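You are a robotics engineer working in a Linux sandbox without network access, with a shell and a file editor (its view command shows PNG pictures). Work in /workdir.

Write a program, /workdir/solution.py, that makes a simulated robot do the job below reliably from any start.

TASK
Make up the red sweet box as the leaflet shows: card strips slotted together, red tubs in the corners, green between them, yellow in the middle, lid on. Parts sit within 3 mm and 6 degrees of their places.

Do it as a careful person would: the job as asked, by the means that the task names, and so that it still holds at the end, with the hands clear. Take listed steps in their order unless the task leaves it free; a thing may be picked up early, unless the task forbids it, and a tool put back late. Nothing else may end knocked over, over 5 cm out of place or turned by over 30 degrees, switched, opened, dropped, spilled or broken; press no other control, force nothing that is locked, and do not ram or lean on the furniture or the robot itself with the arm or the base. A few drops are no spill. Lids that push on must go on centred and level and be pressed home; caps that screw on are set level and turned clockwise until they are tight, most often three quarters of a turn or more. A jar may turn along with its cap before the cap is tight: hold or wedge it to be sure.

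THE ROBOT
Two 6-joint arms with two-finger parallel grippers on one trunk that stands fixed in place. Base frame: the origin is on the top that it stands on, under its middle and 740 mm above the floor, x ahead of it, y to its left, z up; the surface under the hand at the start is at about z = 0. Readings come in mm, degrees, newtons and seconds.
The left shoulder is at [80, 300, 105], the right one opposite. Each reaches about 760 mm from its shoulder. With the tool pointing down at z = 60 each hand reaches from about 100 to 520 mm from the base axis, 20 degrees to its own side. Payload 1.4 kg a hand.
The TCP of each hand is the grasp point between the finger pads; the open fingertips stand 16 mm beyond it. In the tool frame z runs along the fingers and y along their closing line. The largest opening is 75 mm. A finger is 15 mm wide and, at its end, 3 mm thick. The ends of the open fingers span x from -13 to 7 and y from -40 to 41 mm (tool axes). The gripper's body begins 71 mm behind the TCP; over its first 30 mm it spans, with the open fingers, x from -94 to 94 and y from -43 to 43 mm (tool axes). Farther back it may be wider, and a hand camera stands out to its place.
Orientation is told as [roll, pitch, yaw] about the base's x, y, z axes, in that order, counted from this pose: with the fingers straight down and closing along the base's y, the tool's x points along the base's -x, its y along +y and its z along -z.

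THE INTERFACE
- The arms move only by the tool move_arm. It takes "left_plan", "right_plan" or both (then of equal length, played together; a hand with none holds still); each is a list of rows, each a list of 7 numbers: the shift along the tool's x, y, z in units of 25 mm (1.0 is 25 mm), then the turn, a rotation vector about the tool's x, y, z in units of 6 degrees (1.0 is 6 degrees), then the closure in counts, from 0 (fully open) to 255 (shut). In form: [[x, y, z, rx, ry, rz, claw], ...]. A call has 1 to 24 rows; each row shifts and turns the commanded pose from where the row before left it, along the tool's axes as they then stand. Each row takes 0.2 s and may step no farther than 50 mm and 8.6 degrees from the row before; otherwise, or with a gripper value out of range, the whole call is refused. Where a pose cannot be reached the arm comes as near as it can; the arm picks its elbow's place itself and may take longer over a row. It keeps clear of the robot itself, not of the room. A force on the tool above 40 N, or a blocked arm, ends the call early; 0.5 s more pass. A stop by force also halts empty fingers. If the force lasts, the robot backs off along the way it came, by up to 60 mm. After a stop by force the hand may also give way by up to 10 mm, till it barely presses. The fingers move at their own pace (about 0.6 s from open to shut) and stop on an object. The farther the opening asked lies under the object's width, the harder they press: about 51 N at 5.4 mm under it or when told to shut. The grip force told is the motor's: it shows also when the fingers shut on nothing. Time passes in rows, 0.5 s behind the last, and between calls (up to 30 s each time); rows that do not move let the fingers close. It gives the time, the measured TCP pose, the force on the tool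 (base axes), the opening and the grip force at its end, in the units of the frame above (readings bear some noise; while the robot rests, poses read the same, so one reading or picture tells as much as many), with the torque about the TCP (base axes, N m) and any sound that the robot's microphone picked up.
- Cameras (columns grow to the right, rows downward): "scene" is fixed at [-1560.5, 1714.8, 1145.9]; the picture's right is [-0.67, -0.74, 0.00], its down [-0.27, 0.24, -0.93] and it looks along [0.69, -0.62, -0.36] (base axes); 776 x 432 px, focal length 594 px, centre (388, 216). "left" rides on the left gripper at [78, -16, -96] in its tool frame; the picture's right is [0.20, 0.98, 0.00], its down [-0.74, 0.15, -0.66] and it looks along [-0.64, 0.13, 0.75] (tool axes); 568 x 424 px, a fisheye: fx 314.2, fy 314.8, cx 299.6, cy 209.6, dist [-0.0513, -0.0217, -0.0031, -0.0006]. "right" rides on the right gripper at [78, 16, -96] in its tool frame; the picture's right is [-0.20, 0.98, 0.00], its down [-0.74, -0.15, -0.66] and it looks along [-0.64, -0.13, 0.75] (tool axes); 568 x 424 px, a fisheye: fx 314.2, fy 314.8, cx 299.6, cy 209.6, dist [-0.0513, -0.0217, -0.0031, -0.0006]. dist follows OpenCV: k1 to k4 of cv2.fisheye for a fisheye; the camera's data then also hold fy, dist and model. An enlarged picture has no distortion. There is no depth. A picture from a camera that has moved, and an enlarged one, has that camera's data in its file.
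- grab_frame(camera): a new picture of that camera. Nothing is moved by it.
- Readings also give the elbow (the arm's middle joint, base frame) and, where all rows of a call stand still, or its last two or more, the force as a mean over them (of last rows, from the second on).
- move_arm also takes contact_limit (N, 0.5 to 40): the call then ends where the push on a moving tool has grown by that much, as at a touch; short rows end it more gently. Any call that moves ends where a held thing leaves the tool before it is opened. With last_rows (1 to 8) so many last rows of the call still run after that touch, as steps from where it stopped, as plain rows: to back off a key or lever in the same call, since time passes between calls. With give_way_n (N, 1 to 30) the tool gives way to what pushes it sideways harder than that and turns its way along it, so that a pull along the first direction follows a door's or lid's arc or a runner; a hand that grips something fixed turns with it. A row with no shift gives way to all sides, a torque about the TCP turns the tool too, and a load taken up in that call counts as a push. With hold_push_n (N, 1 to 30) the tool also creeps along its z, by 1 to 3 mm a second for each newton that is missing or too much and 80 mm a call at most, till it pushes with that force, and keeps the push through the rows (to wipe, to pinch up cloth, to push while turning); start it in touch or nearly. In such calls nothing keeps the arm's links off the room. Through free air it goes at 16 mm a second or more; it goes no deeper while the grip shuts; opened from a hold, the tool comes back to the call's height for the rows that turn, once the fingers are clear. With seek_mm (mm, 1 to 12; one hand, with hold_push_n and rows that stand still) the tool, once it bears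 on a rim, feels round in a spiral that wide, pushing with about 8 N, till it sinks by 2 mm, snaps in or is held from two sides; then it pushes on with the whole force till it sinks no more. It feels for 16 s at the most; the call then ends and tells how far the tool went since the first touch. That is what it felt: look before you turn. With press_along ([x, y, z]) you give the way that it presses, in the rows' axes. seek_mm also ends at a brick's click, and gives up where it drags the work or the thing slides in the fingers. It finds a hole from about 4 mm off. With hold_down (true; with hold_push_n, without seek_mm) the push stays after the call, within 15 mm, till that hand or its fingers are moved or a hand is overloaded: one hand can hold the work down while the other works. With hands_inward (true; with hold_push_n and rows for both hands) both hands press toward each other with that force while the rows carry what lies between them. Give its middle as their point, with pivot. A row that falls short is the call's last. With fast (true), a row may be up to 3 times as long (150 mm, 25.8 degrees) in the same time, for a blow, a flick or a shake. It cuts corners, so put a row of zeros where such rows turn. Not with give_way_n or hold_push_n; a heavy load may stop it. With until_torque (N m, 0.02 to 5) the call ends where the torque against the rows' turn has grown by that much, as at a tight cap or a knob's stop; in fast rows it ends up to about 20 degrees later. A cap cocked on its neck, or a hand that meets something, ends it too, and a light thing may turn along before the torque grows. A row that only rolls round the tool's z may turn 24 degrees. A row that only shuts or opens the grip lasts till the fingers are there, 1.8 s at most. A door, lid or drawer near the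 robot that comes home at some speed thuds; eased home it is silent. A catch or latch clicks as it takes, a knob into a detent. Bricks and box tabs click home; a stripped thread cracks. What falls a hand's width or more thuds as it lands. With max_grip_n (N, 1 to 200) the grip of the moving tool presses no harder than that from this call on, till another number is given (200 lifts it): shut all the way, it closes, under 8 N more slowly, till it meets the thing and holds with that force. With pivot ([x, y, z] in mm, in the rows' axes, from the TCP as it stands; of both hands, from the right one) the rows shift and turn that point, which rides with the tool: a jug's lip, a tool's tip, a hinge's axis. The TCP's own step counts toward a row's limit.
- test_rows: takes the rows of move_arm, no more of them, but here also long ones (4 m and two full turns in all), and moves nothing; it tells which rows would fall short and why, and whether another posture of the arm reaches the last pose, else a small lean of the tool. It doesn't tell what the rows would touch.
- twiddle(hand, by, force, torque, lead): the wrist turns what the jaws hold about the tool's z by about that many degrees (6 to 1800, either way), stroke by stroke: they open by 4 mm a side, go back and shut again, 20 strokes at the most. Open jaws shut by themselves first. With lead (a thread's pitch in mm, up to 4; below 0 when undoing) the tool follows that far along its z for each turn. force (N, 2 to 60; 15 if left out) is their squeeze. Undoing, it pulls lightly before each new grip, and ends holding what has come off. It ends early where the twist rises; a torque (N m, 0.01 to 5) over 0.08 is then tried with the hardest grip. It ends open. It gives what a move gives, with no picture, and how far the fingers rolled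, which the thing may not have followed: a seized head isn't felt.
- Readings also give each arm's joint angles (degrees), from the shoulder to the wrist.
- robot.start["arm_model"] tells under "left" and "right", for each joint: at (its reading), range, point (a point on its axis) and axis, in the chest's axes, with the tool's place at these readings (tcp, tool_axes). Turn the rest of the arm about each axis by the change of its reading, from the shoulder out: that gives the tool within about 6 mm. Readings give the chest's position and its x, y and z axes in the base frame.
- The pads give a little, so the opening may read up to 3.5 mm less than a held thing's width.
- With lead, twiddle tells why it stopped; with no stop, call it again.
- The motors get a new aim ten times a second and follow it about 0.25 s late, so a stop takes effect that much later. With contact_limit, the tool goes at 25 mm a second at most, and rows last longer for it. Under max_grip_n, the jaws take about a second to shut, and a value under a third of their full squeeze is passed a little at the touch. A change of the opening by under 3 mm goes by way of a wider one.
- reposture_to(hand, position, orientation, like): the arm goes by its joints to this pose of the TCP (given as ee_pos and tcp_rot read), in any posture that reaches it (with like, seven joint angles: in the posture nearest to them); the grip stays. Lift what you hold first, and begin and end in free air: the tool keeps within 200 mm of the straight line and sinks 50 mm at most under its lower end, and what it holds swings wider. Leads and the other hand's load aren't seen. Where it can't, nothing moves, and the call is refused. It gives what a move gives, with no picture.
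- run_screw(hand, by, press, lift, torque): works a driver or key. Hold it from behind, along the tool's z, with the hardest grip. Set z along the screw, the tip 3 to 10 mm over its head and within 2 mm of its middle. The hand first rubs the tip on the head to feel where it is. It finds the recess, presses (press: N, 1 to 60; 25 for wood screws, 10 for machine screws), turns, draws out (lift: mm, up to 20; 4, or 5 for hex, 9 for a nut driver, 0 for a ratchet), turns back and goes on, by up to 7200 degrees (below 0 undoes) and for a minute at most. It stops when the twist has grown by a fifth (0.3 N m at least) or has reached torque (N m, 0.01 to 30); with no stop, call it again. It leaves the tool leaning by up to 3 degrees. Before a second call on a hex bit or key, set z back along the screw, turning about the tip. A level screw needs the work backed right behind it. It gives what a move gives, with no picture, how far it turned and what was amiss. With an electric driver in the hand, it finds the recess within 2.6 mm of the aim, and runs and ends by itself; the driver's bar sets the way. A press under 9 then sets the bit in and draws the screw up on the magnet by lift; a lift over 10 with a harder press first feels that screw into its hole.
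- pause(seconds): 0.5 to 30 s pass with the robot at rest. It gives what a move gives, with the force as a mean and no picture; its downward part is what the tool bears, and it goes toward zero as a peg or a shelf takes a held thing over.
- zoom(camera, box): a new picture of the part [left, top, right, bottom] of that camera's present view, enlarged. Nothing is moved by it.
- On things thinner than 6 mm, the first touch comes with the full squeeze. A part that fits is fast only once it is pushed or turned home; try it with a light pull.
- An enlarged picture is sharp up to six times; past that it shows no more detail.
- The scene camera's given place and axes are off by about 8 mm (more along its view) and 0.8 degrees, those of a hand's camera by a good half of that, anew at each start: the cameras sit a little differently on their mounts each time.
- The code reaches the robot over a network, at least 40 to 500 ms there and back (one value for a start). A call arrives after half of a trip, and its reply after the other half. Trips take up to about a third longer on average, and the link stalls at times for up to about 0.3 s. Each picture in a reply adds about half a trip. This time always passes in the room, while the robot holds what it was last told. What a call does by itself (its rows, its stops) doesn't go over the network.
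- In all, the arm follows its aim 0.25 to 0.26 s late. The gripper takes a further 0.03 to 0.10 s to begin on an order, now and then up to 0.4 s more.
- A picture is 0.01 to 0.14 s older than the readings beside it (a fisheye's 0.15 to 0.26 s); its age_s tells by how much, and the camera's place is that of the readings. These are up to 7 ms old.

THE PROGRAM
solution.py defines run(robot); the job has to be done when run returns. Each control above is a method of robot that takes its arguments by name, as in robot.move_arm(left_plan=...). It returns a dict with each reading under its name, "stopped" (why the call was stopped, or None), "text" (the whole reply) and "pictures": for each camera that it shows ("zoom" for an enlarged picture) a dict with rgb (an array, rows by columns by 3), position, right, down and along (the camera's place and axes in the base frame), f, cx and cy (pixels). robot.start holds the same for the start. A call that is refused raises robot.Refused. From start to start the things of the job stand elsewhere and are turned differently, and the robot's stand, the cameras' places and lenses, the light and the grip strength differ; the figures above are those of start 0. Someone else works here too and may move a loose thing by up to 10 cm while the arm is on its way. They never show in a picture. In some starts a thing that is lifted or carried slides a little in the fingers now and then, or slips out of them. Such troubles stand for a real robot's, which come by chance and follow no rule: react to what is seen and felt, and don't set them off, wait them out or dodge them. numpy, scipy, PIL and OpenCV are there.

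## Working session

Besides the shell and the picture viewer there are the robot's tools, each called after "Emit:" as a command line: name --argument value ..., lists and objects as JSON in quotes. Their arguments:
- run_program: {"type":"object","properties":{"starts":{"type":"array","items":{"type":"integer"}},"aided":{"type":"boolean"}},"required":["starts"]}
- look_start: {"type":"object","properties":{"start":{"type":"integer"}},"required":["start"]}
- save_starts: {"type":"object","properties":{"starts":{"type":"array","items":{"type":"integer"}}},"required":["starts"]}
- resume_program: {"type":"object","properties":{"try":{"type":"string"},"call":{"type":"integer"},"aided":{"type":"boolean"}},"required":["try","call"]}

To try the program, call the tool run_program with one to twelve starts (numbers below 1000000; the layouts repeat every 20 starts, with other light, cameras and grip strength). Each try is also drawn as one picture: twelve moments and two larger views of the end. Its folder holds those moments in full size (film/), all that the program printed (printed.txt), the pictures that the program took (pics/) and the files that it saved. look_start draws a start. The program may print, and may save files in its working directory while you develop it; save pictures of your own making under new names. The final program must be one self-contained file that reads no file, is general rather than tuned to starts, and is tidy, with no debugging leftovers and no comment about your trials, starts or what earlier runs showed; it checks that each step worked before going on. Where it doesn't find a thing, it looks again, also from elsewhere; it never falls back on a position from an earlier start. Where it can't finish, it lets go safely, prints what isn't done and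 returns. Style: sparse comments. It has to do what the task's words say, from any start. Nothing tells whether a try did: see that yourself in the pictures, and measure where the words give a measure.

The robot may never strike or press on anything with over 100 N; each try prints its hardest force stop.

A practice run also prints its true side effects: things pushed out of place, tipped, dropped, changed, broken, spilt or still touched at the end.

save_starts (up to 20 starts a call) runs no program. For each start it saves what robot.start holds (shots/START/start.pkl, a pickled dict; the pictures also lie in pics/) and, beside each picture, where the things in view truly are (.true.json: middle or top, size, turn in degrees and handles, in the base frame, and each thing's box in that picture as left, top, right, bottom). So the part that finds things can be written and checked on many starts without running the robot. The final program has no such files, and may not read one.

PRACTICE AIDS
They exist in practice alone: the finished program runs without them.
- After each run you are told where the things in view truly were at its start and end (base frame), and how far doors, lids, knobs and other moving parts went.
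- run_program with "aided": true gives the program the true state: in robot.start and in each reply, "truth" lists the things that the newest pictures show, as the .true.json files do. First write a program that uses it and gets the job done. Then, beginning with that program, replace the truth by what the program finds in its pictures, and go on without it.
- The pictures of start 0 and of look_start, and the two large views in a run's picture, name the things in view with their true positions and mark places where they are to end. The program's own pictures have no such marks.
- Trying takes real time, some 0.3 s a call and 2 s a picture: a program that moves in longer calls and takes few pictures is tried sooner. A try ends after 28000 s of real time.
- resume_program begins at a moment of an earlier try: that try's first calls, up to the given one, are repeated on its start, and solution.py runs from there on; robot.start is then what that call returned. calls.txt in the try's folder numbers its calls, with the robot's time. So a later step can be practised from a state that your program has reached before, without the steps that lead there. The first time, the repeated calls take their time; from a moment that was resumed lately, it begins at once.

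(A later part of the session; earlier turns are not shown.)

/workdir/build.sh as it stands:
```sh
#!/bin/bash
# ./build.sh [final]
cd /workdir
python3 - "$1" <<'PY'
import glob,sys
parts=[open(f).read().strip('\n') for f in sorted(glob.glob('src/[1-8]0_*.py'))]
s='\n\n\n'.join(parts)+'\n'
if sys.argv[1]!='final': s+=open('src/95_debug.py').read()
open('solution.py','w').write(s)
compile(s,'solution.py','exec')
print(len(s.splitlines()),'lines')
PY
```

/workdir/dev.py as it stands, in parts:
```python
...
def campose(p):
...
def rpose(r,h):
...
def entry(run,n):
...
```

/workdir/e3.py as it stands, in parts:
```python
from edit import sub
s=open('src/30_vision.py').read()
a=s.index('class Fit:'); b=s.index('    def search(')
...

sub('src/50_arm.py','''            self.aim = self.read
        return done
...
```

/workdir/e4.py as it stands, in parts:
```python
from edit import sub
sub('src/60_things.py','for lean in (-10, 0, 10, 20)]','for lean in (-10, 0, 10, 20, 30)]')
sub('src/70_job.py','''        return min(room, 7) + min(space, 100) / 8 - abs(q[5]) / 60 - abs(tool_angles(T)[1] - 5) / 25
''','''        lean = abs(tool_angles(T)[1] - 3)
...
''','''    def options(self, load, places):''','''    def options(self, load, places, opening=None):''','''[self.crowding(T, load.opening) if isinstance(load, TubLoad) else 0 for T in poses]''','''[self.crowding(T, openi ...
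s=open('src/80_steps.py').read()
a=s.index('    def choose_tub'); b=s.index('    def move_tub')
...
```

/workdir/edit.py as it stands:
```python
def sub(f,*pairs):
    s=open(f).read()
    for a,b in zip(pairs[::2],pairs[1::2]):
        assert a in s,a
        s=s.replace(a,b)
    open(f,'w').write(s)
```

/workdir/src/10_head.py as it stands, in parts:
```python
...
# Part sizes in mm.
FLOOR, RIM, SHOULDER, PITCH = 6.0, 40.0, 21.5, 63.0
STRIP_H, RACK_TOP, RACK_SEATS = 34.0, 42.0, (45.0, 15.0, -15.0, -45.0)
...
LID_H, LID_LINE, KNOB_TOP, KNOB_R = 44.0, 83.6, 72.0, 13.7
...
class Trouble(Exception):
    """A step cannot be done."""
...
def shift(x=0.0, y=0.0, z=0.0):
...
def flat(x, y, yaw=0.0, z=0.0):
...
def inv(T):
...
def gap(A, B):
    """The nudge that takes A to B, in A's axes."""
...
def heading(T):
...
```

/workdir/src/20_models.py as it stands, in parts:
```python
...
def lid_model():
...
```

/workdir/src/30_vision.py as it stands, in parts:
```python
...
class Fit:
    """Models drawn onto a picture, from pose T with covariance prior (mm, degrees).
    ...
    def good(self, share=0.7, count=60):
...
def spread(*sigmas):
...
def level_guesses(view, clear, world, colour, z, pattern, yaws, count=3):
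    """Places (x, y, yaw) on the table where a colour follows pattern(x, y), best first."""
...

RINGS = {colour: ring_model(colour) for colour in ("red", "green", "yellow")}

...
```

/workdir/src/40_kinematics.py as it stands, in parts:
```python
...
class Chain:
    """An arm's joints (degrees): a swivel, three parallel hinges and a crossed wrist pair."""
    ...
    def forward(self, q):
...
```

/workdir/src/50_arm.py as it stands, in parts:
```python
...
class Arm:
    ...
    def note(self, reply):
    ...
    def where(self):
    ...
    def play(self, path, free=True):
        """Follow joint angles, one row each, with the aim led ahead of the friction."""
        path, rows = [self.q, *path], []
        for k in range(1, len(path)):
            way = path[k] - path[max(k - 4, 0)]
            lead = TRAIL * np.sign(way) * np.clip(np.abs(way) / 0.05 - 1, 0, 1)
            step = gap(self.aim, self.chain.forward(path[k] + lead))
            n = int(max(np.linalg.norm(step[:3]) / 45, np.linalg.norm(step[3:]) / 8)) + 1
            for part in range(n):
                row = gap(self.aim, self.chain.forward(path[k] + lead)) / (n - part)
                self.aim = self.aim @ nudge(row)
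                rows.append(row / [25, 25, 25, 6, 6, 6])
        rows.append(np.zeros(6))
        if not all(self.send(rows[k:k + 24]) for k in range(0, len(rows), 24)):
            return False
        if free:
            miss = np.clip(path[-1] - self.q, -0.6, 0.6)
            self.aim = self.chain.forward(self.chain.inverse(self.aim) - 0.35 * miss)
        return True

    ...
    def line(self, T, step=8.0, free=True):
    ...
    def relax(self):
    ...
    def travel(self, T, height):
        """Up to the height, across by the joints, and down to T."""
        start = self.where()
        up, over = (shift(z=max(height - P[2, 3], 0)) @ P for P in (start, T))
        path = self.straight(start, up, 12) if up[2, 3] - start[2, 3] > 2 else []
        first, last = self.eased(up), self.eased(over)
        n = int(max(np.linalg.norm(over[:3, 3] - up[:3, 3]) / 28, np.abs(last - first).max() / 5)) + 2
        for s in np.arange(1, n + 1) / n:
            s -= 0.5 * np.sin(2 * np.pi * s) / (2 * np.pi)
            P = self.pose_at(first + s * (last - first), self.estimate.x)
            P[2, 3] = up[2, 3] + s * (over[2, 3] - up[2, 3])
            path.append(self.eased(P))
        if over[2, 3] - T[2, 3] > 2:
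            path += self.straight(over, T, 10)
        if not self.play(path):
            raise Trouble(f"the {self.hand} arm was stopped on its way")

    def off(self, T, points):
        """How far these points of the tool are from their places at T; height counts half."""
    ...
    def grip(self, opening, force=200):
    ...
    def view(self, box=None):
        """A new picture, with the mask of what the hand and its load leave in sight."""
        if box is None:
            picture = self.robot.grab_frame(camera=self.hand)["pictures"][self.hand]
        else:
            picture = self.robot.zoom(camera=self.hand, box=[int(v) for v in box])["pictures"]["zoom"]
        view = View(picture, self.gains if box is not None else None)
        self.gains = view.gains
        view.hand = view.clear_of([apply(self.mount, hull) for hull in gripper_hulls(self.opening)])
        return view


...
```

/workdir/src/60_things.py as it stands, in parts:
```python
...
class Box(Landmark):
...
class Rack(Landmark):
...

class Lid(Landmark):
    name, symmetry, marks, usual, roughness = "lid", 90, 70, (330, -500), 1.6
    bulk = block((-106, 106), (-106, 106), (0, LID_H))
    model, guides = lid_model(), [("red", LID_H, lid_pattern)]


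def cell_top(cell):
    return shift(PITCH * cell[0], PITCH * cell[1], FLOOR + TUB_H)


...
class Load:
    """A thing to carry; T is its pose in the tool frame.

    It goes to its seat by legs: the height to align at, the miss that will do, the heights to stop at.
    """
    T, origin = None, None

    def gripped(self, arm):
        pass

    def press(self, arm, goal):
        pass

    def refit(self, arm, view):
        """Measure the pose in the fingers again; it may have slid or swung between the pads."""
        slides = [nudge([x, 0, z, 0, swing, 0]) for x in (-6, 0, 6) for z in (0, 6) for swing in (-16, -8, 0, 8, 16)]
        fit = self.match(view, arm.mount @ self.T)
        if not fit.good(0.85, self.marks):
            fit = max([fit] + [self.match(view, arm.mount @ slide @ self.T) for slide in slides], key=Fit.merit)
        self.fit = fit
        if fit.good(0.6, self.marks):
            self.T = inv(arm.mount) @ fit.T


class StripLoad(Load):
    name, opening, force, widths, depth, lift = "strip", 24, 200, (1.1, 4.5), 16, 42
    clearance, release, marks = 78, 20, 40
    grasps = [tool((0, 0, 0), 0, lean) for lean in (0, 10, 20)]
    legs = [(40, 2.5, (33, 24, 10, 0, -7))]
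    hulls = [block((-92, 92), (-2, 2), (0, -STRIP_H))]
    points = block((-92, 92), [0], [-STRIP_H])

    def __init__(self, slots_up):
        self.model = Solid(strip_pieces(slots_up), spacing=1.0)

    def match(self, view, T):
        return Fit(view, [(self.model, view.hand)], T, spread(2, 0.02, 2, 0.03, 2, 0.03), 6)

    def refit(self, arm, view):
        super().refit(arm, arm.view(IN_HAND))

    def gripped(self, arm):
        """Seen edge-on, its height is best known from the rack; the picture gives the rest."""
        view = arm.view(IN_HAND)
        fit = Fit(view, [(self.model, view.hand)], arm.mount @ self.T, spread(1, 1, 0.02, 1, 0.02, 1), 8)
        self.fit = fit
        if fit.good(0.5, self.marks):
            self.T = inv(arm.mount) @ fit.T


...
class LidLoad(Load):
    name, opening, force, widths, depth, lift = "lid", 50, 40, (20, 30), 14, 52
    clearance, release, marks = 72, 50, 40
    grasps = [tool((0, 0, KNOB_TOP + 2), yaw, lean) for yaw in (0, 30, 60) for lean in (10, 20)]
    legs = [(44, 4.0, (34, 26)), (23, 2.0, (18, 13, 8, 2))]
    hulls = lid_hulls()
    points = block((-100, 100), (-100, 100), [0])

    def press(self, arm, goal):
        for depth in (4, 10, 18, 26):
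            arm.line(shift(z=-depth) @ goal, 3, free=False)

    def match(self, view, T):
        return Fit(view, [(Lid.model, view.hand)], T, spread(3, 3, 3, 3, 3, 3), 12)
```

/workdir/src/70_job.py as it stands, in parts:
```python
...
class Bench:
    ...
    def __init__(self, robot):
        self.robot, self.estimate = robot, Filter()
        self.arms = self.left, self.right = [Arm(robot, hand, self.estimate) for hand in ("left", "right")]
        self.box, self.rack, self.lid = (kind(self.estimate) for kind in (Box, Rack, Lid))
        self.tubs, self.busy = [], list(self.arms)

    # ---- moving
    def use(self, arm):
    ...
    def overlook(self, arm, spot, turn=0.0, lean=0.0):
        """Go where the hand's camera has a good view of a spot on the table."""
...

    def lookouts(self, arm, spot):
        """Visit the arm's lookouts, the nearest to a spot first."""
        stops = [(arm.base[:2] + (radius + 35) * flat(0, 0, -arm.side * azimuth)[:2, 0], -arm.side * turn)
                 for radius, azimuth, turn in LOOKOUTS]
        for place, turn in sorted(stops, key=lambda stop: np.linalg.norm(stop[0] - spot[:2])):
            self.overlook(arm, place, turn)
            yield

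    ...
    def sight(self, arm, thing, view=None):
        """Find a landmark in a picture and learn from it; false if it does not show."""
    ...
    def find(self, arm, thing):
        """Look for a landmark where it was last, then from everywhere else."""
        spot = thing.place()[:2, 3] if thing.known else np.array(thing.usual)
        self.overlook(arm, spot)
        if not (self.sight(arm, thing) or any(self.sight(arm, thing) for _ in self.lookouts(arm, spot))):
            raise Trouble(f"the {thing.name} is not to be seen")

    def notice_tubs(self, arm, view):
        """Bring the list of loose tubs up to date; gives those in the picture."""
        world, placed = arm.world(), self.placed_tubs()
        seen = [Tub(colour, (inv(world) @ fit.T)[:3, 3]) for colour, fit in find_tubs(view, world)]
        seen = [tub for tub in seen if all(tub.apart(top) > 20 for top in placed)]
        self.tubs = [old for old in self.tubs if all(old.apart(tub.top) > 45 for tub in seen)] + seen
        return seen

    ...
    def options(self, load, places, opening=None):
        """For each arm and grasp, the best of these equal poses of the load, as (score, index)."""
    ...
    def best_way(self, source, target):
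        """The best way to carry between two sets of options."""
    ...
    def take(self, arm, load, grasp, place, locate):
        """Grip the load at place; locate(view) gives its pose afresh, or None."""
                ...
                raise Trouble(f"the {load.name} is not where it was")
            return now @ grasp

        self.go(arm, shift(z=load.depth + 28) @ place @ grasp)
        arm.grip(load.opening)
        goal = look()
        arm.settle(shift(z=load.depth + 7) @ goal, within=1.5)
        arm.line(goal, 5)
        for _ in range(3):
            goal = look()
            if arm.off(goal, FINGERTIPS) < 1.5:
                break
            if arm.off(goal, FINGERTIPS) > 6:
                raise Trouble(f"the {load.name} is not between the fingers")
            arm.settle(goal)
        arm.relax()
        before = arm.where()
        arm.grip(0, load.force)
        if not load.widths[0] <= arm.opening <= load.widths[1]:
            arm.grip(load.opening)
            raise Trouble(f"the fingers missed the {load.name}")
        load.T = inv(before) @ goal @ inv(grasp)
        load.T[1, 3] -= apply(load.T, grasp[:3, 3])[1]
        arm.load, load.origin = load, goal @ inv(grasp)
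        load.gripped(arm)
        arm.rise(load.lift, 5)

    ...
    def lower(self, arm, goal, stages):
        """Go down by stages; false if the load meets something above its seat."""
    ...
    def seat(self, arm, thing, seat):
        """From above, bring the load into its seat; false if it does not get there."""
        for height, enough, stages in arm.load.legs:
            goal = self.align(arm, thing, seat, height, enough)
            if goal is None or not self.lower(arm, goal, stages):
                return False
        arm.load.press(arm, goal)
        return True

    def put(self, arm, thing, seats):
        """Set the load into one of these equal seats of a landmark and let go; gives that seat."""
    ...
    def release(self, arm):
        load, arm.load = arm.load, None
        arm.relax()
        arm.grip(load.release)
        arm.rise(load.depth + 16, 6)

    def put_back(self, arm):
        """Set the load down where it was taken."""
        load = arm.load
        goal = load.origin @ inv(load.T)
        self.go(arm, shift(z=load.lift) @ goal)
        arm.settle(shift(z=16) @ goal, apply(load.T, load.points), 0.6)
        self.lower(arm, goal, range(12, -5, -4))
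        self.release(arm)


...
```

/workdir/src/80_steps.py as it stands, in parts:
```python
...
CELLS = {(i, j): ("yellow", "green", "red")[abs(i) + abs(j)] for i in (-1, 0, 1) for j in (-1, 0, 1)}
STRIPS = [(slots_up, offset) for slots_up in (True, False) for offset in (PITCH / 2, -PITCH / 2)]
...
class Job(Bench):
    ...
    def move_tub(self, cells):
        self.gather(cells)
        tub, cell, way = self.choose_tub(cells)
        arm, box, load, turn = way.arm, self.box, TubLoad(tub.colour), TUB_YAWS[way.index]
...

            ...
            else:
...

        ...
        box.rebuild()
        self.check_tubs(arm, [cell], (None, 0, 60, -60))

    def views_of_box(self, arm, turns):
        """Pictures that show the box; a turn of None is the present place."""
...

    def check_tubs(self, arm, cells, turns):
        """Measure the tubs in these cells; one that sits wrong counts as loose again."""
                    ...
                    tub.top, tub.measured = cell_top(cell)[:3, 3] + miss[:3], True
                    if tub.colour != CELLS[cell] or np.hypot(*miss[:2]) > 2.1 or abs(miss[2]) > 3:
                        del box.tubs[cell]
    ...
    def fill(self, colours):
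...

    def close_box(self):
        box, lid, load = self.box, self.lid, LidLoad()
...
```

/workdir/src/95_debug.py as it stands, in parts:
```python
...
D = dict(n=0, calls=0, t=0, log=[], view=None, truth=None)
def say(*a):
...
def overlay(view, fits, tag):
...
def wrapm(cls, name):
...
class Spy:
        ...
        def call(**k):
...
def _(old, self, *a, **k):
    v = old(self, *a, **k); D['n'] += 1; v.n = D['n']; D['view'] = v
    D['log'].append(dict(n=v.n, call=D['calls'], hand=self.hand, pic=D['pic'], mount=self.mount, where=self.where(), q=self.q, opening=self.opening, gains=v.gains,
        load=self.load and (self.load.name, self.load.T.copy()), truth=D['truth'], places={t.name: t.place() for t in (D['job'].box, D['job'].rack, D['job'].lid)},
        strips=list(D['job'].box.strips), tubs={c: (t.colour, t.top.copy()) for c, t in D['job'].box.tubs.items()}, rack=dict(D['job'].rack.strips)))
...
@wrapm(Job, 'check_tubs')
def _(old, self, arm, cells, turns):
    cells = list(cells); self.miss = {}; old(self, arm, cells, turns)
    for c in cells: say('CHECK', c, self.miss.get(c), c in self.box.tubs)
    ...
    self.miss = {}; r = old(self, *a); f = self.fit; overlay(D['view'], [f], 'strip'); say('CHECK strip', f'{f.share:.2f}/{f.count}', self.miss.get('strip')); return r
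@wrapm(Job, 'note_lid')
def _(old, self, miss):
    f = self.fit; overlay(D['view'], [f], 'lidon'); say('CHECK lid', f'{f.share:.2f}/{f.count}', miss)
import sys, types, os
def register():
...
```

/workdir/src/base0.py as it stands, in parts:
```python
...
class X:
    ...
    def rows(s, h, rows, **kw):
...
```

View /workdir/tmp/a.jpg

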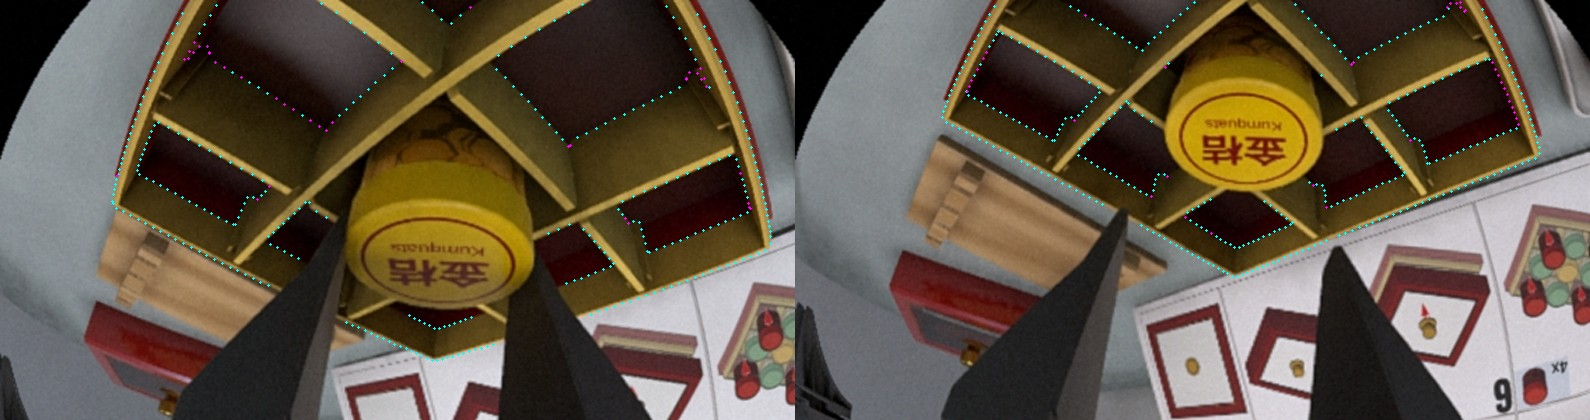

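```bash
cd /workdir; cat > t30.py <<'E'
from dev import *
for run,s in (('014_start3',3),('014_start19',19)):
    log=pickle.load(open(f'runs/{run}/log.pkl','rb')); st=pickle.load(open(f'shots/{s}/start.pkl','rb'))
    ch={h:Chain(st,h) for h in('left','right')}; m={h:inv(rpose(st,h))@campose(st['pictures'][h]) for h in ch}
    out=[]
    for e in log:
        h=e['hand']; g=gap(ch[h].forward(e['q']),campose(e['pic'])@inv(m[h])); out.append(np.linalg.norm(g[:3]))
        if out[-1]>0.6: print(run,e['n'],g,e['pic'].get('age_s'))
    print(np.percentile(out,[50,90,99]))
print(log[5]['pic'].keys())
E
python3 t30.py
```

```text
014_start3 3 [ 0.77 -0.44  0.11  0.07 -0.01 -0.05] 0.183
014_start3 4 [ 0.95 -1.03 -0.46 -0.01 -0.09 -0.03] 0.169
014_start3 6 [ 1.08  0.24 -0.26 -0.09  0.01 -0.09] 0.179
014_start3 7 [ 0.03  0.58  0.25 -0.05  0.03  0.05] 0.183
014_start3 8 [-0.24 -0.64 -0.17  0.01 -0.01  0.04] 0.175
014_start3 9 [-0.92  0.95 -0.18 -0.12 -0.04  0.01] 0.191
014_start3 10 [-0.24  0.66 -0.44 -0.01  0.02 -0.01] 0.185
014_start3 12 [-0.44  0.92 -0.08 -0.07 -0.02  0.02] 0.189
014_start3 15 [-0.39 -0.47 -0.18  0.02  0.01  0.01] 0.165
014_start3 20 [-1.15  0.9  -0.26 -0.07 -0.05  0.04] 0.191
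014_start3 26 [-0.98  0.78 -0.   -0.13 -0.04  0.03] 0.163
014_start3 30 [ 0.09 -0.59  0.12  0.04  0.   -0.04] 0.191
014_start3 31 [-0.97  1.21  0.13 -0.07 -0.12 -0.04] 0.178
014_start3 32 [-0.95  1.22  0.14 -0.08 -0.11 -0.05] 0.166
014_start3 33 [-0.9   1.08 -0.18 -0.09 -0.04 -0.04] 0.191
014_start3 34 [-0.9   1.08 -0.18 -0.09 -0.04 -0.04] 0.18
014_start3 39 [-1.12  1.1  -0.22 -0.07 -0.05 -0.  ] 0.168
014_start3 40 [-1.12  1.1  -0.22 -0.07 -0.05 -0.  ] 0.189
014_start3 41 [-1.1   1.11 -0.14 -0.13 -0.04  0.05] 0.185
014_start3 42 [-1.09  1.12 -0.13 -0.14 -0.04  0.05] 0.183
014_start3 46 [ 0.75 -0.18  0.05 -0.01 -0.03 -0.08] 0.188
014_start3 47 [ 0.85 -0.38 -0.23 -0.03 -0.01  0.03] 0.198
014_start3 53 [ 2.64  0.41  1.14 -0.09  0.33 -0.1 ] 0.181
014_start3 54 [ 0.73 -0.15 -0.32 -0.05 -0.03 -0.07] 0.179
014_start3 55 [ 1.   -0.02 -0.27 -0.05 -0.05 -0.04] 0.193
014_start3 56 [ 0.84 -0.06 -0.53  0.03 -0.08 -0.05] 0.198
014_start3 58 [-0.35  0.56  0.15 -0.07  0.03  0.03] 0.162
014_start3 60 [-0.25  0.72 -0.12 -0.02 -0.05  0.03] 0.19
014_start3 61 [-0.3   0.59  0.16  0.01  0.02  0.03] 0.177
014_start3 62 [-0.59  0.63 -0.09 -0.01 -0.01  0.04] 0.166
014_start3 64 [ 0.66  0.09 -0.09 -0.01 -0.04 -0.01] 0.176
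014_start3 65 [ 0.74  0.39 -0.16 -0.1   0.   -0.13] 0.168
014_start3 67 [ 0.78 -0.05 -0.23  0.01 -0.1  -0.05] 0.171
014_start3 68 [ 0.52  0.26 -0.69 -0.01 -0.   -0.  ] 0.188
014_start3 69 [ 0.68 -0.03 -0.23 -0.03 -0.06 -0.05] 0.191
014_start3 70 [ 0.61 -0.12 -0.21  0.03 -0.05 -0.03] 0.187
014_start3 71 [ 0.76 -0.07 -0.54  0.01 -0.05 -0.05] 0.173
014_start3 73 [ 0.43  0.13 -0.41 -0.08 -0.05 -0.04] 0.18
014_start3 74 [ 0.71  0.22 -0.24  0.05 -0.01 -0.06] 0.196
014_start3 75 [ 1.86  0.18  0.49 -0.04  0.17 -0.04] 0.199
014_start3 76 [ 1.02 -0.27 -0.46 -0.05 -0.04 -0.07] 0.175
014_start3 77 [ 0.65 -0.09 -0.58  0.02 -0.02 -0.03] 0.178
014_start3 78 [ 0.78  0.2  -0.29  0.   -0.02 -0.04] 0.174
014_start3 82 [ 0.88  0.09  0.19 -0.07 -0.02 -0.08] 0.187
014_start3 83 [ 0.65  0.19 -0.29 -0.08 -0.03 -0.05] 0.168
014_start3 85 [ 0.58  0.3  -0.17 -0.02  0.03 -0.05] 0.171
014_start3 86 [ 0.54  0.27 -0.09 -0.05 -0.05 -0.04] 0.182
014_start3 87 [ 0.6   0.   -0.08 -0.04  0.02 -0.04] 0.184
014_start3 88 [ 0.78 -0.12 -0.06 -0.02 -0.08 -0.01] 0.187
014_start3 89 [ 0.91 -0.14  0.07  0.03 -0.07 -0.06] 0.178
014_start3 90 [ 0.5  -0.15 -0.3   0.04 -0.02 -0.05] 0.18
014_start3 91 [ 1.11 -0.25 -0.46 -0.01 -0.03 -0.04] 0.168
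014_start3 92 [-0.41  0.85 -0.11 -0.01 -0.05  0.05] 0.186
014_start3 93 [-0.46  1.05 -0.09 -0.09 -0.06  0.07] 0.176
014_start3 94 [-0.47  0.79 -0.24 -0.04 -0.01 -0.01] 0.168
014_start3 95 [-1.72  1.   -0.1  -0.15 -0.09 -0.04] 0.182
014_start3 96 [-1.87  0.83 -0.23 -0.07 -0.08  0.04] 0.171
014_start3 97 [-1.36  0.99  0.27 -0.05 -0.13  0.03] 0.179
014_start3 98 [-1.69  1.06 -0.05 -0.1  -0.12 -0.04] 0.181
014_start3 99 [-1.22  1.47 -0.32 -0.16 -0.18  0.07] 0.186
014_start3 100 [-0.29  0.71 -0.32 -0.02 -0.04  0.04] 0.172
014_start3 102 [-0.35  0.93 -0.04 -0.12 -0.02 -0.01] 0.193
014_start3 103 [-0.66 -0.7  -0.32  0.04 -0.05 -0.04] 0.167
014_start3 104 [-0.19 -0.74 -0.37  0.04 -0.09 -0.03] 0.178
014_start3 105 [-0.28 -0.76 -0.37 -0.   -0.06 -0.06] 0.193
014_start3 106 [-0.31 -0.47 -0.49  0.1  -0.05 -0.  ] 0.171
014_start3 107 [ 0.76  0.2  -0.21 -0.06  0.02 -0.05] 0.18
014_start3 108 [ 0.59  0.03  0.12 -0.01  0.01 -0.02] 0.168
014_start3 110 [ 0.68 -0.09 -0.08  0.   -0.07 -0.01] 0.183
014_start3 111 [ 1.09  0.04  0.1  -0.02 -0.04 -0.03] 0.192
014_start3 112 [ 1.06 -0.13 -0.29 -0.07  0.02 -0.07] 0.182
014_start3 113 [ 0.65 -0.07 -0.26  0.01 -0.04  0.01] 0.19
014_start3 114 [ 0.93 -0.08  0.04 -0.04  0.08 -0.01] 0.179
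014_start3 116 [ 0.73  0.14 -0.13  0.02 -0.03 -0.02] 0.179
014_start3 117 [ 0.7   0.09 -0.08 -0.03 -0.   -0.04] 0.184
014_start3 118 [ 0.72 -1.12 -0.28 -0.01 -0.16 -0.01] 0.169
014_start3 119 [ 0.44 -1.07 -0.35 -0.02 -0.12  0.02] 0.193
014_start3 120 [ 0.89 -1.32 -0.29 -0.02 -0.14 -0.02] 0.178
014_start3 121 [ 0.79 -1.27 -0.22 -0.03 -0.1  -0.03] 0.169
014_start3 122 [-0.14  0.67 -0.02 -0.06 -0.03  0.04] 0.187
014_start3 123 [-1.62  1.14 -0.04 -0.08 -0.14  0.  ] 0.189
014_start3 124 [-1.58  0.81 -0.17 -0.09 -0.13 -0.02] 0.177
014_start3 125 [-1.8   1.05 -0.25 -0.1  -0.13  0.03] 0.186
014_start3 126 [-2.04  0.51  0.1  -0.07 -0.12  0.02] 0.182
014_start3 127 [-0.19  0.92 -0.18 -0.1  -0.02 -0.01] 0.162
014_start3 128 [-0.29  0.89 -0.17 -0.1  -0.02  0.  ] 0.169
014_start3 129 [-0.33  0.94  0.21 -0.11 -0.02 -0.01] 0.188
014_start3 130 [-0.22  0.88 -0.07 -0.04  0.02 -0.01] 0.17
014_start3 131 [-0.08  0.62  0.19 -0.05  0.09 -0.  ] 0.175
014_start3 132 [-1.11  1.15 -0.14 -0.05 -0.09  0.03] 0.178
014_start3 133 [-0.22 -0.6  -0.08  0.03 -0.07 -0.04] 0.191
014_start3 134 [-0.42 -0.41 -0.55  0.11 -0.08 -0.  ] 0.164
014_start3 135 [-0.21 -0.91 -0.38  0.1  -0.09 -0.05] 0.176
014_start3 137 [ 0.13  0.33 -0.66 -0.08  0.04  0.04] 0.164
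014_start3 138 [-0.18  0.84 -0.1  -0.   -0.02  0.02] 0.183
014_start3 140 [ 0.01  0.59  0.16 -0.05  0.02  0.02] 0.173
014_start3 141 [-1.07  1.25 -0.16 -0.05 -0.08  0.  ] 0.191
014_start3 142 [ 0.03 -0.69 -0.03  0.08  0.01  0.04] 0.161
[0.77 1.59 2.1 ]
014_start19 3 [-0.56 -0.71  0.1  -0.   -0.11 -0.04] 0.225
014_start19 4 [-1.45 -0.51 -0.09 -0.09 -0.11 -0.05] 0.228
014_start19 6 [-0.26 -0.71 -0.52 -0.01 -0.09  0.02] 0.224
014_start19 7 [ 0.46  0.56 -0.17 -0.04 -0.01  0.01] 0.239
014_start19 9 [ 0.07  1.56  0.04 -0.11 -0.03  0.01] 0.23
014_start19 10 [ 0.5   0.71 -0.23 -0.    0.05  0.06] 0.222
014_start19 12 [ 0.26  0.91 -0.17 -0.09 -0.01  0.09] 0.243
014_start19 14 [-0.65  0.03 -0.24 -0.06 -0.06  0.01] 0.23
014_start19 21 [ 0.48  1.4   0.07 -0.05  0.06  0.07] 0.22
014_start19 27 [ 0.58  1.13 -0.14 -0.05  0.05  0.03] 0.234
014_start19 29 [-0.58 -0.05 -0.19 -0.02 -0.04  0.02] 0.244
014_start19 31 [ 0.51  1.21 -0.13 -0.07  0.06  0.1 ] 0.216
014_start19 32 [ 0.51  1.21 -0.13 -0.07  0.06  0.1 ] 0.236
014_start19 33 [ 0.22  1.24 -0.09 -0.11 -0.03  0.04] 0.216
014_start19 34 [ 0.22  1.25 -0.09 -0.11 -0.03  0.03] 0.227
014_start19 37 [-0.6  -0.18 -0.23  0.01 -0.08  0.1 ] 0.242
014_start19 38 [-0.61 -0.05 -0.15 -0.06 -0.08  0.01] 0.24
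014_start19 39 [ 0.73  1.31 -0.17 -0.08 -0.03  0.05] 0.227
014_start19 40 [ 0.73  1.3  -0.18 -0.07 -0.03  0.05] 0.227
014_start19 45 [-0.51 -0.81 -0.35 -0.01 -0.1  -0.03] 0.199
014_start19 46 [-0.52 -0.64 -0.1  -0.03 -0.1  -0.06] 0.208
014_start19 47 [-0.69 -0.67 -0.24 -0.02 -0.1   0.  ] 0.227
014_start19 48 [-0.06 -0.7  -0.64 -0.06 -0.09 -0.06] 0.217
014_start19 51 [-1.36 -0.77 -0.18 -0.16 -0.05 -0.05] 0.208
014_start19 52 [-1.49 -0.74 -0.31 -0.08 -0.08 -0.05] 0.204
014_start19 53 [-1.46 -0.47 -0.17 -0.13 -0.05 -0.02] 0.199
014_start19 54 [-1.66 -0.61 -0.14 -0.09 -0.09 -0.07] 0.212
014_start19 56 [-0.09 -0.36 -0.57 -0.   -0.09 -0.  ] 0.226
014_start19 57 [-0.34 -0.57 -0.36  0.01 -0.03 -0.01] 0.199
014_start19 58 [-0.27 -0.76  0.    0.   -0.03 -0.06] 0.227
014_start19 59 [-0.25 -0.53 -0.14  0.01 -0.11 -0.01] 0.228
014_start19 61 [-0.17 -0.54 -0.39 -0.02 -0.11  0.01] 0.199
014_start19 63 [-0.34 -0.73 -0.46 -0.05 -0.07 -0.03] 0.196
014_start19 64 [-0.42 -0.75 -0.25 -0.06 -0.12 -0.04] 0.205
014_start19 65 [-0.7  -0.5  -0.27 -0.05 -0.1  -0.02] 0.207
014_start19 66 [-0.81  0.59  0.07 -0.05 -0.02 -0.07] 0.206
014_start19 67 [-0.64  0.86 -0.15 -0.03  0.02 -0.09] 0.217
014_start19 68 [-0.24 -0.64 -0.17 -0.01 -0.05 -0.03] 0.215
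014_start19 69 [-0.13 -0.75 -0.09 -0.05 -0.07 -0.07] 0.22
014_start19 70 [-0.4  -0.5  -0.28 -0.07 -0.12 -0.05] 0.221
014_start19 71 [-0.62 -0.62 -0.34 -0.08 -0.04 -0.07] 0.208
014_start19 73 [-0.29 -0.5  -0.53 -0.08 -0.01 -0.04] 0.221
014_start19 75 [-1.28 -0.82 -0.05 -0.14 -0.04 -0.06] 0.208
014_start19 76 [-1.61 -1.06 -0.12 -0.07 -0.1  -0.02] 0.211
014_start19 77 [-1.15 -0.95 -0.02 -0.09 -0.1   0.02] 0.199
014_start19 78 [-1.42 -0.96 -0.29 -0.09 -0.11 -0.03] 0.222
014_start19 79 [-0.54 -0.52  0.   -0.01 -0.05 -0.03] 0.204
014_start19 80 [-0.54 -0.69  0.06  0.01 -0.06 -0.05] 0.223
014_start19 81 [-0.37 -0.54 -0.01 -0.04 -0.06 -0.05] 0.195
014_start19 82 [-0.64 -0.63  0.04 -0.06 -0.09 -0.03] 0.223
014_start19 83 [-0.95  0.54 -0.17 -0.03  0.02 -0.06] 0.228
014_start19 85 [-0.39  0.74 -0.24 -0.02  0.04 -0.04] 0.203
014_start19 86 [-0.48  0.51  0.04 -0.04 -0.02  0.01] 0.198
014_start19 87 [-0.19 -0.27 -0.56 -0.06 -0.09 -0.01] 0.2
014_start19 89 [-0.3  -0.75 -0.64 -0.05 -0.09 -0.  ] 0.203
014_start19 90 [-0.18 -0.5  -0.51 -0.06 -0.03 -0.03] 0.215
014_start19 91 [-0.02 -0.47 -0.42 -0.08 -0.11 -0.05] 0.216
014_start19 92 [-0.33 -0.53 -0.09 -0.09 -0.06 -0.07] 0.199
014_start19 95 [-1.49 -0.9   0.02 -0.06 -0.08 -0.04] 0.218
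014_start19 96 [-1.49 -0.94 -0.16 -0.06 -0.02 -0.02] 0.205
014_start19 97 [-1.63 -0.75 -0.11 -0.11 -0.05 -0.05] 0.222
014_start19 98 [ 0.24  1.09  0.01 -0.   -0.04  0.03] 0.242
014_start19 99 [ 0.07  1.62 -0.04 -0.04 -0.04  0.05] 0.232
014_start19 101 [ 0.6   1.17 -0.05 -0.06  0.05 -0.  ] 0.234
014_start19 103 [-0.47  0.62 -0.02  0.01  0.01 -0.08] 0.225
014_start19 104 [-0.41 -0.58 -0.01  0.   -0.1  -0.07] 0.21
014_start19 107 [-0.69  0.7  -0.34 -0.03 -0.04 -0.04] 0.199
014_start19 108 [-0.53  0.69  0.1   0.07  0.09 -0.02] 0.212
014_start19 109 [-0.45 -0.49  0.01 -0.07 -0.09 -0.08] 0.202
014_start19 110 [ 0.45  0.49 -0.19 -0.06  0.05  0.02] 0.225
014_start19 111 [ 0.46  0.43 -0.22  0.02 -0.04  0.07] 0.231
014_start19 112 [ 0.28  0.73 -0.23 -0.08 -0.05 -0.  ] 0.23
014_start19 114 [ 0.47  0.67 -0.15 -0.07 -0.02 -0.01] 0.22
014_start19 115 [ 0.27  0.73 -0.14 -0.09 -0.01  0.02] 0.233
014_start19 116 [ 0.53  0.75 -0.15 -0.03 -0.04  0.08] 0.244
014_start19 117 [-0.09  1.93  0.04 -0.12  0.02  0.08] 0.214
014_start19 119 [-0.9   0.26 -0.14 -0.01 -0.1   0.06] 0.218
014_start19 120 [-0.91  0.25 -0.02 -0.05 -0.11  0.08] 0.213
014_start19 121 [ 0.34  0.52 -0.28 -0.03 -0.01  0.03] 0.215
014_start19 122 [ 0.42  0.64 -0.31 -0.03  0.    0.  ] 0.218
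014_start19 123 [ 0.42  0.63 -0.32 -0.04 -0.01  0.03] 0.218
014_start19 124 [ 0.55  0.97  0.   -0.08  0.03 -0.  ] 0.226
014_start19 125 [ 0.18  1.63 -0.23 -0.09  0.    0.01] 0.212
[0.74 1.54 1.9 ]
dict_keys(['position', 'right', 'down', 'along', 'f', 'cx', 'cy', 'fy', 'dist', 'model', 'age_s', 'rgb'])
```

```bash
cd /workdir; cat > e5.py <<'E'
from edit import sub
sub('src/50_arm.py','''        if box is None:
            picture = self.robot.grab_frame(camera=self.hand)["pictures"][self.hand]
        else:
            picture = self.robot.zoom(camera=self.hand, box=[int(v) for v in box])["pictures"]["zoom"]
''','''        for _ in range(3):
            before = self.read
            if box is None:
                reply = self.robot.grab_frame(camera=self.hand)
            else:
                reply = self.robot.zoom(camera=self.hand, box=list(box))
            self.note(reply)
            if np.linalg.norm(gap(before, self.read)[:3]) < 0.4:
                break
        picture = reply["pictures"][self.hand if box is None else "zoom"]
''','''        rows.append(np.zeros(6))
''','''        rows += [np.zeros(6)] * (1 if len(rows) < 8 else 2)
''')
sub('src/70_job.py','''        arm.relax()
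        before = arm.where()
''','''        before = arm.where()
''','''        arm.relax()
        arm.grip(load.release)
''','''        arm.grip(load.release)
''','''        arm.load.press(arm, goal)
        return True
''','''        for depth in arm.load.presses:
            arm.line(shift(z=-depth) @ goal, 3, free=False)
        if arm.load.presses:
            arm.relax()
        return True
''','''        self.lower(arm, goal, range(12, -5, -4))
''','''        self.lower(arm, goal, range(12, -5, -4))
        arm.relax()
''','''        self.box, self.rack, self.lid = (kind(self.estimate) for kind in (Box, Rack, Lid))
        self.tubs, self.busy = [], list(self.arms)
''','''        self.box, self.rack = Box(self.estimate), Rack(self.estimate)
        self.tubs, self.lid, self.busy = [], flat(330, -500), list(self.arms)
''','''    def notice_tubs(''','''    def notice_lid(self, arm, view):
        """The lid's pose if it is in the picture; it may lie on the table or on the box."""
        world, layers = arm.world(), [(LID, view.hand)]
        fit = Fit(view, layers, world @ self.lid, spread(6, 6, 6, 2, 2, 3), 14)
        if not fit.good(0.75, 60):
            yaws = heading(self.lid) + np.arange(-45, 45, 5)
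            fits = [Fit(view, layers, world @ flat(*guess, z), spread(12, 12, 15, 5, 5, 5), 16) for z in (0, 25, 50)
                    for guess in level_guesses(view, view.hand, world, "red", LID_H + z, lid_pattern, yaws)]
            fit = max(fits, key=Fit.merit, default=None)
            if not (fit and fit.good(0.75, 70)):
                return None
        self.fit = fit
        self.lid = inv(world) @ fit.T
        return self.lid

    def notice_tubs(''')
s=open('src/60_things.py').read()
a=s.index('class Lid(Landmark)'); b=s.index('def cell_top')
s=s[:a]+s[b:]
open('src/60_things.py','w').write(s)
sub('src/60_things.py','''    def press(self, arm, goal):
        pass

''','','''    def press(self, arm, goal):
        for depth in (4, 10, 18, 26):
            arm.line(shift(z=-depth) @ goal, 3, free=False)

''','','Lid.model','LID','''    T, origin = None, None
''','''    T, origin, presses = None, None, ()
''','''    legs = [(40, 2.5, (33, 24, 10, 0, -7))]
''','''    legs, presses = [(40, 2.5, (33, 24, 10, 0))], (7,)
''','''    legs = [(44, 4.0, (34, 26)), (23, 2.0, (18, 13, 8, 2))]
''','''    legs, presses = [(44, 5.0, (34, 27)), (24, 2.0, (18, 13, 8, 2))], (6, 18)
''')
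sub('src/30_vision.py','''RINGS = {''','''LID = lid_model()
RINGS = {''')
sub('src/10_head.py','40.0, 21.5, 63.0','40.0, 22.0, 63.0')
s=open('src/80_steps.py').read()
a=s.index('    def close_box')
s=s[:a]+'''    def find_lid(self):
        spot = self.lid[:2, 3]
        for arm in (self.right, self.left):
            for _ in self.lookouts(arm, spot, spot_first=arm is self.right):
                if self.notice_lid(arm, arm.view()) is not None:
                    return
        raise Trouble("the lid is not to be seen")

    def close_box(self):
        box, load = self.box, LidLoad()
        self.find_lid()
        turns = [flat(0, 0, 90 * k) for k in range(4)]
        seats = [shift(z=SHOULDER) @ turn for turn in turns]
        way = self.best_way(self.options(load, [self.lid @ T for T in turns]),
                            self.options(load, [box.place() @ T for T in seats]))
        if way.score == -np.inf:
            raise Trouble("no arm reaches both lid and box")
        arm, turn = way.arm, turns[way.index]
        self.take(arm, load, load.grasps[way.grasp], self.lid @ turn,
                  lambda view: None if self.notice_lid(arm, view) is None else self.lid @ turn)
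        box.cover, self.lid = None, box.place() @ seats[0]
        self.put(arm, box, seats)
        box.cover = seats[0]
        for view in self.views_of_box(arm, (None, 0, 60, -60)):
            if self.notice_lid(arm, view) is not None:
                miss = gap(box.place() @ seats[0], self.lid)
                self.miss["lid"] = miss
                if np.linalg.norm(miss[:3]) < 2.5 and np.linalg.norm(miss[3:]) < 1.5:
                    return
        raise Trouble("the lid is not home")

    # ---- the whole

    def persist(self, step, *arguments):
        for attempts_left in range(4, -1, -1):
            try:
                return step(*arguments)
            except Trouble:
                self.free_hands()
                if not attempts_left:
                    raise

    def free_hands(self):
        for arm in self.arms:
            if arm.load:
                try:
                    self.put_back(arm)
                except Slipped:
                    pass

    def prepare(self):
        for arm in self.arms:
            self.persist(self.find_fingers, arm)
        for arm in self.arms:
            self.persist(self.calibrate, arm)
        self.persist(self.read_rack)

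    def review_tubs(self):
        self.right.grip(75)
        self.check_tubs(self.right, self.box.tubs, (0, 70, -70, 35, -35), 2.3)

    def work(self):
        self.prepare()
        for slots_up, offset in STRIPS[len(self.box.strips):]:
            self.persist(self.insert_strip, slots_up, offset)
        for _ in range(4):
            self.fill(("green", "yellow"))
            self.fill(("green", "yellow", "red"))
            self.persist(self.review_tubs)
            if len(self.box.tubs) == len(CELLS):
                break
        else:
            raise Trouble("the tubs do not stay in their cells")
        self.persist(self.close_box)
        self.use(None)


def run(robot):
    Job(robot).work()
'''
open('src/80_steps.py','w').write(s)
sub('src/80_steps.py','def check_tubs(self, arm, cells, turns):','def check_tubs(self, arm, cells, turns, within):','np.hypot(*miss[:2]) > 2.1','np.hypot(*miss[:2]) > within','(None, 0, 60, -60))\n\n    def views','(None, 0, 60, -60), 1.9)\n\n    def views')
sub('src/70_job.py','''    def lookouts(self, arm, spot):
        """Visit the arm's lookouts, the nearest to a spot first."""
''','''    def lookouts(self, arm, spot, spot_first=False):
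        """Visit the arm's lookouts, the nearest to a spot first."""
''','''        for place, turn in sorted(stops, key=lambda stop: np.linalg.norm(stop[0] - spot[:2])):
''','''        stops.sort(key=lambda stop: np.linalg.norm(stop[0] - spot[:2]))
        for place, turn in [(spot, 0)] * spot_first + stops:
''','''        self.overlook(arm, spot)
        if not (self.sight(arm, thing) or any(self.sight(arm, thing) for _ in self.lookouts(arm, spot))):
''','''        if not any(self.sight(arm, thing) for _ in self.lookouts(arm, spot, True)):
''')
sub('src/95_debug.py','''def _(old, self, arm, cells, turns):
    cells = list(cells); self.miss = {}; old(self, arm, cells, turns)''','''def _(old, self, arm, cells, *a):
    cells = list(cells); self.miss = {}; old(self, arm, cells, *a)''','''@wrapm(Job, 'note_lid')
def _(old, self, miss):
    f = self.fit; overlay(D['view'], [f], 'lidon'); say('CHECK lid', f'{f.share:.2f}/{f.count}', miss)
''','''@wrapm(Job, 'notice_lid')
def _(old, self, arm, view):
    T = self.lid; r = old(self, arm, view); f = self.fit
    if r is None: say('lid NOT FOUND')
    else: overlay(view, [f], 'lid'); say('lid', f'{f.share:.2f}/{f.count}', r[:3, 3], 'change', gap(T, r))
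    return r
@wrapm(Job, 'close_box')
def _(old, self):
    self.miss = {}; old(self); say('CHECK lid', self.miss['lid'])
''',", D['job'].lid)}",")}, lid=D['job'].lid",'''    v = old(self, *a, **k); D['n'] += 1''','''    c = D['calls']; v = old(self, *a, **k)
    if D['calls'] > c + 1: say('retook', D['calls'] - c - 1)
    D['n'] += 1''')
E
python3 e5.py; ./build.sh; python3 - <<'E'
import pickle
print([k for k in pickle.load(open('/workdir/shots/0/start.pkl','rb'))])
E
```

```text
1626 lines
['stopped', 'text', 't', 'left_ee_pos', 'left_tcp_rot', 'left_wrist_force', 'left_wrist_torque', 'left_opening', 'left_grip_force', 'left_joint angles', 'left_elbow', 'right_ee_pos', 'right_tcp_rot', 'right_wrist_force', 'right_wrist_torque', 'right_opening', 'right_grip_force', 'right_joint angles', 'right_elbow', 'chest position', 'chest axes', 'pictures', 'arm_model']
```

Emit:
run_program --starts '[7]'

```text
start 7: the program ran to its end; ended at 2 s after 2 calls; force stops 0; side effects: none; picture: runs/015_start7/film.png
truly, at the start (base frame, mm): 
truly, at the end (base frame, mm): 
[  2 p0  ] END KeyError: 'left_tcp_rot'
```

```bash
cd /workdir; cat > e6.py <<'E'
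from edit import sub
sub('src/50_arm.py','''        for _ in range(3):
            before = self.read
            if box is None:
                reply = self.robot.grab_frame(camera=self.hand)
            else:
                reply = self.robot.zoom(camera=self.hand, box=list(box))
            self.note(reply)
            if np.linalg.norm(gap(before, self.read)[:3]) < 0.4:
                break
        picture = reply["pictures"][self.hand if box is None else "zoom"]
''','''        if box is None:
            picture = self.robot.grab_frame(camera=self.hand)["pictures"][self.hand]
        else:
            picture = self.robot.zoom(camera=self.hand, box=list(box))["pictures"]["zoom"]
''','''        rows += [np.zeros(6)] * (1 if len(rows) < 8 else 2)
''','''        rows.append(np.zeros(6))
''','''            raise Trouble(f"the {self.hand} arm was stopped on its way")
''','''            raise Trouble(f"the {self.hand} arm was stopped on its way")
        self.note(self.robot.pause(seconds=0.5))
''')
sub('src/95_debug.py','''    c = D['calls']; v = old(self, *a, **k)
    if D['calls'] > c + 1: say('retook', D['calls'] - c - 1)
    D['n'] += 1''','''    v = old(self, *a, **k); D['n'] += 1''')
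E
python3 e6.py; ./build.sh
```

```text
1619 lines
```

Emit:
run_program --starts '[7,8,9,10]'

```text
start 7: the program ran to its end; ended at 1223 s after 755 calls; force stops 0; side effects: none; picture: runs/016_start7/film.png
truly, at the start (base frame, mm): 
truly, at the end (base frame, mm): red sweet box middle [280.0, 41.0, 20.0], turned -87.0 degrees; slotted card strip middle [278.0, 73.0, 23.0], turned 3.0 degrees; slotted card strip middle [280.0, 10.0, 23.0], turned 3.0 degrees; slotted card strip middle [311.0, 43.0, 23.0], turned 93.0 degrees; slotted card strip middle [248.0, 39.0, 23.0], turned 93.0 degrees; pistachio tub middle [217.0, 39.0, 33.0], turned -176.0 degrees; red date tub middle [241.0, 330.0, 35.0], turned -68.0 degrees; red date tub middle [241.0, 246.0, 35.0], turned -71.0 degrees; kumquat tub middle [280.0, 41.0, 33.0], turned -161.0 degrees; pistachio tub middle [342.0, 43.0, 33.0], turned -119.0 degrees; red date tub middle [325.0, 250.0, 35.0], turned -78.0 degrees; pistachio tub middle [277.0, 104.0, 33.0], turned -170.0 degrees; pistachio tub middle [282.0, -21.0, 33.0], turned -139.0 degrees; red date tub middle [311.0, 183.0, 33.0], turned -144.0 degrees; sweet box lid middle [343.0, -386.0, 36.0], turned -80.0 degrees; white tub tray middle [325.0, 330.0, 7.0], turned -90.0 degrees
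[512 p128] STOP stopped in row 13 (left hand): the held thing left the tool; the commanded pose is now the measured one []
[512 p128] TROUBLE the red tub has slipped from the fingers
[571 p146] TROUBLE a tub is not to be seen
[633 p164] TROUBLE a tub is not to be seen
[694 p182] TROUBLE a tub is not to be seen
[755 p200] TROUBLE a tub is not to be seen
[755 p200] END <run_path>.Trouble: a tub is not to be seen

start 8: the program ran to its end; ended at 1682 s after 1155 calls; force stops 0; side effects: none; picture: runs/016_start8/film.png
truly, at the start (base frame, mm): 
truly, at the end (base frame, mm): red sweet box middle [392.0, -83.0, 20.0], turned -178.0 degrees; slotted card strip middle [391.0, -52.0, 23.0], turned 2.0 degrees; slotted card strip middle [393.0, -115.0, 23.0], turned 2.0 degrees; slotted card strip middle [424.0, -82.0, 23.0], turned 93.0 degrees; slotted card strip middle [361.0, -85.0, 23.0], turned 92.0 degrees; pistachio tub middle [393.0, -20.0, 33.0], turned 158.0 degrees; red date tub middle [458.0, -144.0, 33.0], turned -106.0 degrees; red date tub middle [332.0, -148.0, 33.0], turned -80.0 degrees; kumquat tub middle [393.0, -83.0, 33.0], turned -129.0 degrees; pistachio tub middle [395.0, -146.0, 33.0], turned -87.0 degrees; red date tub middle [322.0, -23.0, 33.0], turned 12.0 degrees; pistachio tub middle [454.0, -80.0, 33.0], turned -127.0 degrees; pistachio tub middle [330.0, -85.0, 33.0], turned -84.0 degrees; red date tub middle [456.0, -21.0, 33.0], turned -121.0 degrees; sweet box lid middle [490.0, -588.0, 36.0], turned 154.0 degrees; strip rack middle [374.0, -309.0, 10.0], turned -78.0 degrees
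[720 p143] TROUBLE the lid does not go into its place
[812 p164] TROUBLE the lid does not go into its place
[919 p187] TROUBLE the lid does not go into its place
[1030 p211] TROUBLE the lid does not go into its place
[1139 p235] TROUBLE the lid does not go into its place
[1155 p235] END <run_path>.Trouble: the lid does not go into its place

start 9: the program ran to its end; ended at 874 s after 540 calls; force stops 0; side effects: none; picture: runs/016_start9/film.png
truly, at the start (base frame, mm): 
truly, at the end (base frame, mm): red sweet box middle [323.0, -98.0, 20.0], turned -86.0 degrees; slotted card strip middle [320.0, -67.0, 23.0], turned 4.0 degrees; slotted card strip middle [324.0, -130.0, 23.0], turned 4.0 degrees; slotted card strip middle [354.0, -96.0, 23.0], turned 94.0 degrees; slotted card strip middle [291.0, -100.0, 23.0], turned 94.0 degrees; pistachio tub middle [319.0, -37.0, 33.0], turned 152.0 degrees; red date tub middle [234.0, 169.0, 35.0], turned -70.0 degrees; red date tub middle [264.0, -165.0, 33.0], turned -49.0 degrees; kumquat tub middle [323.0, -98.0, 33.0], turned -117.0 degrees; pistachio tub middle [326.0, -161.0, 33.0], turned -100.0 degrees; red date tub middle [314.0, 81.0, 35.0], turned -82.0 degrees; pistachio tub middle [260.0, -102.0, 33.0], turned -117.0 degrees; pistachio tub middle [385.0, -94.0, 33.0], turned -98.0 degrees; red date tub middle [398.0, 78.0, 35.0], turned -91.0 degrees; sweet box lid middle [424.0, -538.0, 36.0], turned -54.0 degrees; white tub tray middle [318.0, 165.0, 7.0], turned -92.0 degrees
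[488 p100] TROUBLE the red tub is not where it was
[501 p102] TROUBLE the red tub is not where it was
[514 p104] TROUBLE the red tub is not where it was
[527 p106] TROUBLE the red tub is not where it was
[540 p108] TROUBLE the red tub is not where it was
[540 p108] END <run_path>.Trouble: the red tub is not where it was

start 10: the program ran to its end; ended at 865 s after 566 calls; force stops 0; side effects: none; picture: runs/016_start10/film.png
truly, at the start (base frame, mm): 
truly, at the end (base frame, mm): red sweet box middle [281.0, -135.0, 20.0], turned -92.0 degrees; slotted card strip middle [281.0, -103.0, 23.0], turned -2.0 degrees; slotted card strip middle [279.0, -166.0, 23.0], turned -2.0 degrees; slotted card strip middle [312.0, -136.0, 23.0], turned 88.0 degrees; slotted card strip middle [249.0, -134.0, 23.0], turned 88.0 degrees; pistachio tub middle [283.0, -71.0, 33.0], turned -171.0 degrees; red date tub middle [347.0, -74.0, 33.0], turned -79.0 degrees; red date tub middle [216.0, -195.0, 33.0], turned -103.0 degrees; kumquat tub middle [281.0, -135.0, 33.0], turned -129.0 degrees; pistachio tub middle [278.0, -199.0, 33.0], turned -76.0 degrees; red date tub middle [219.0, -68.0, 33.0], turned -1.0 degrees; pistachio tub middle [344.0, -138.0, 33.0], turned -126.0 degrees; pistachio tub middle [218.0, -132.0, 33.0], turned -85.0 degrees; red date tub middle [342.0, -201.0, 33.0], turned -178.0 degrees; sweet box lid middle [281.0, -135.0, 58.0], turned -2.0 degrees; strip rack middle [286.0, -349.0, 10.0], turned -94.0 degrees
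```

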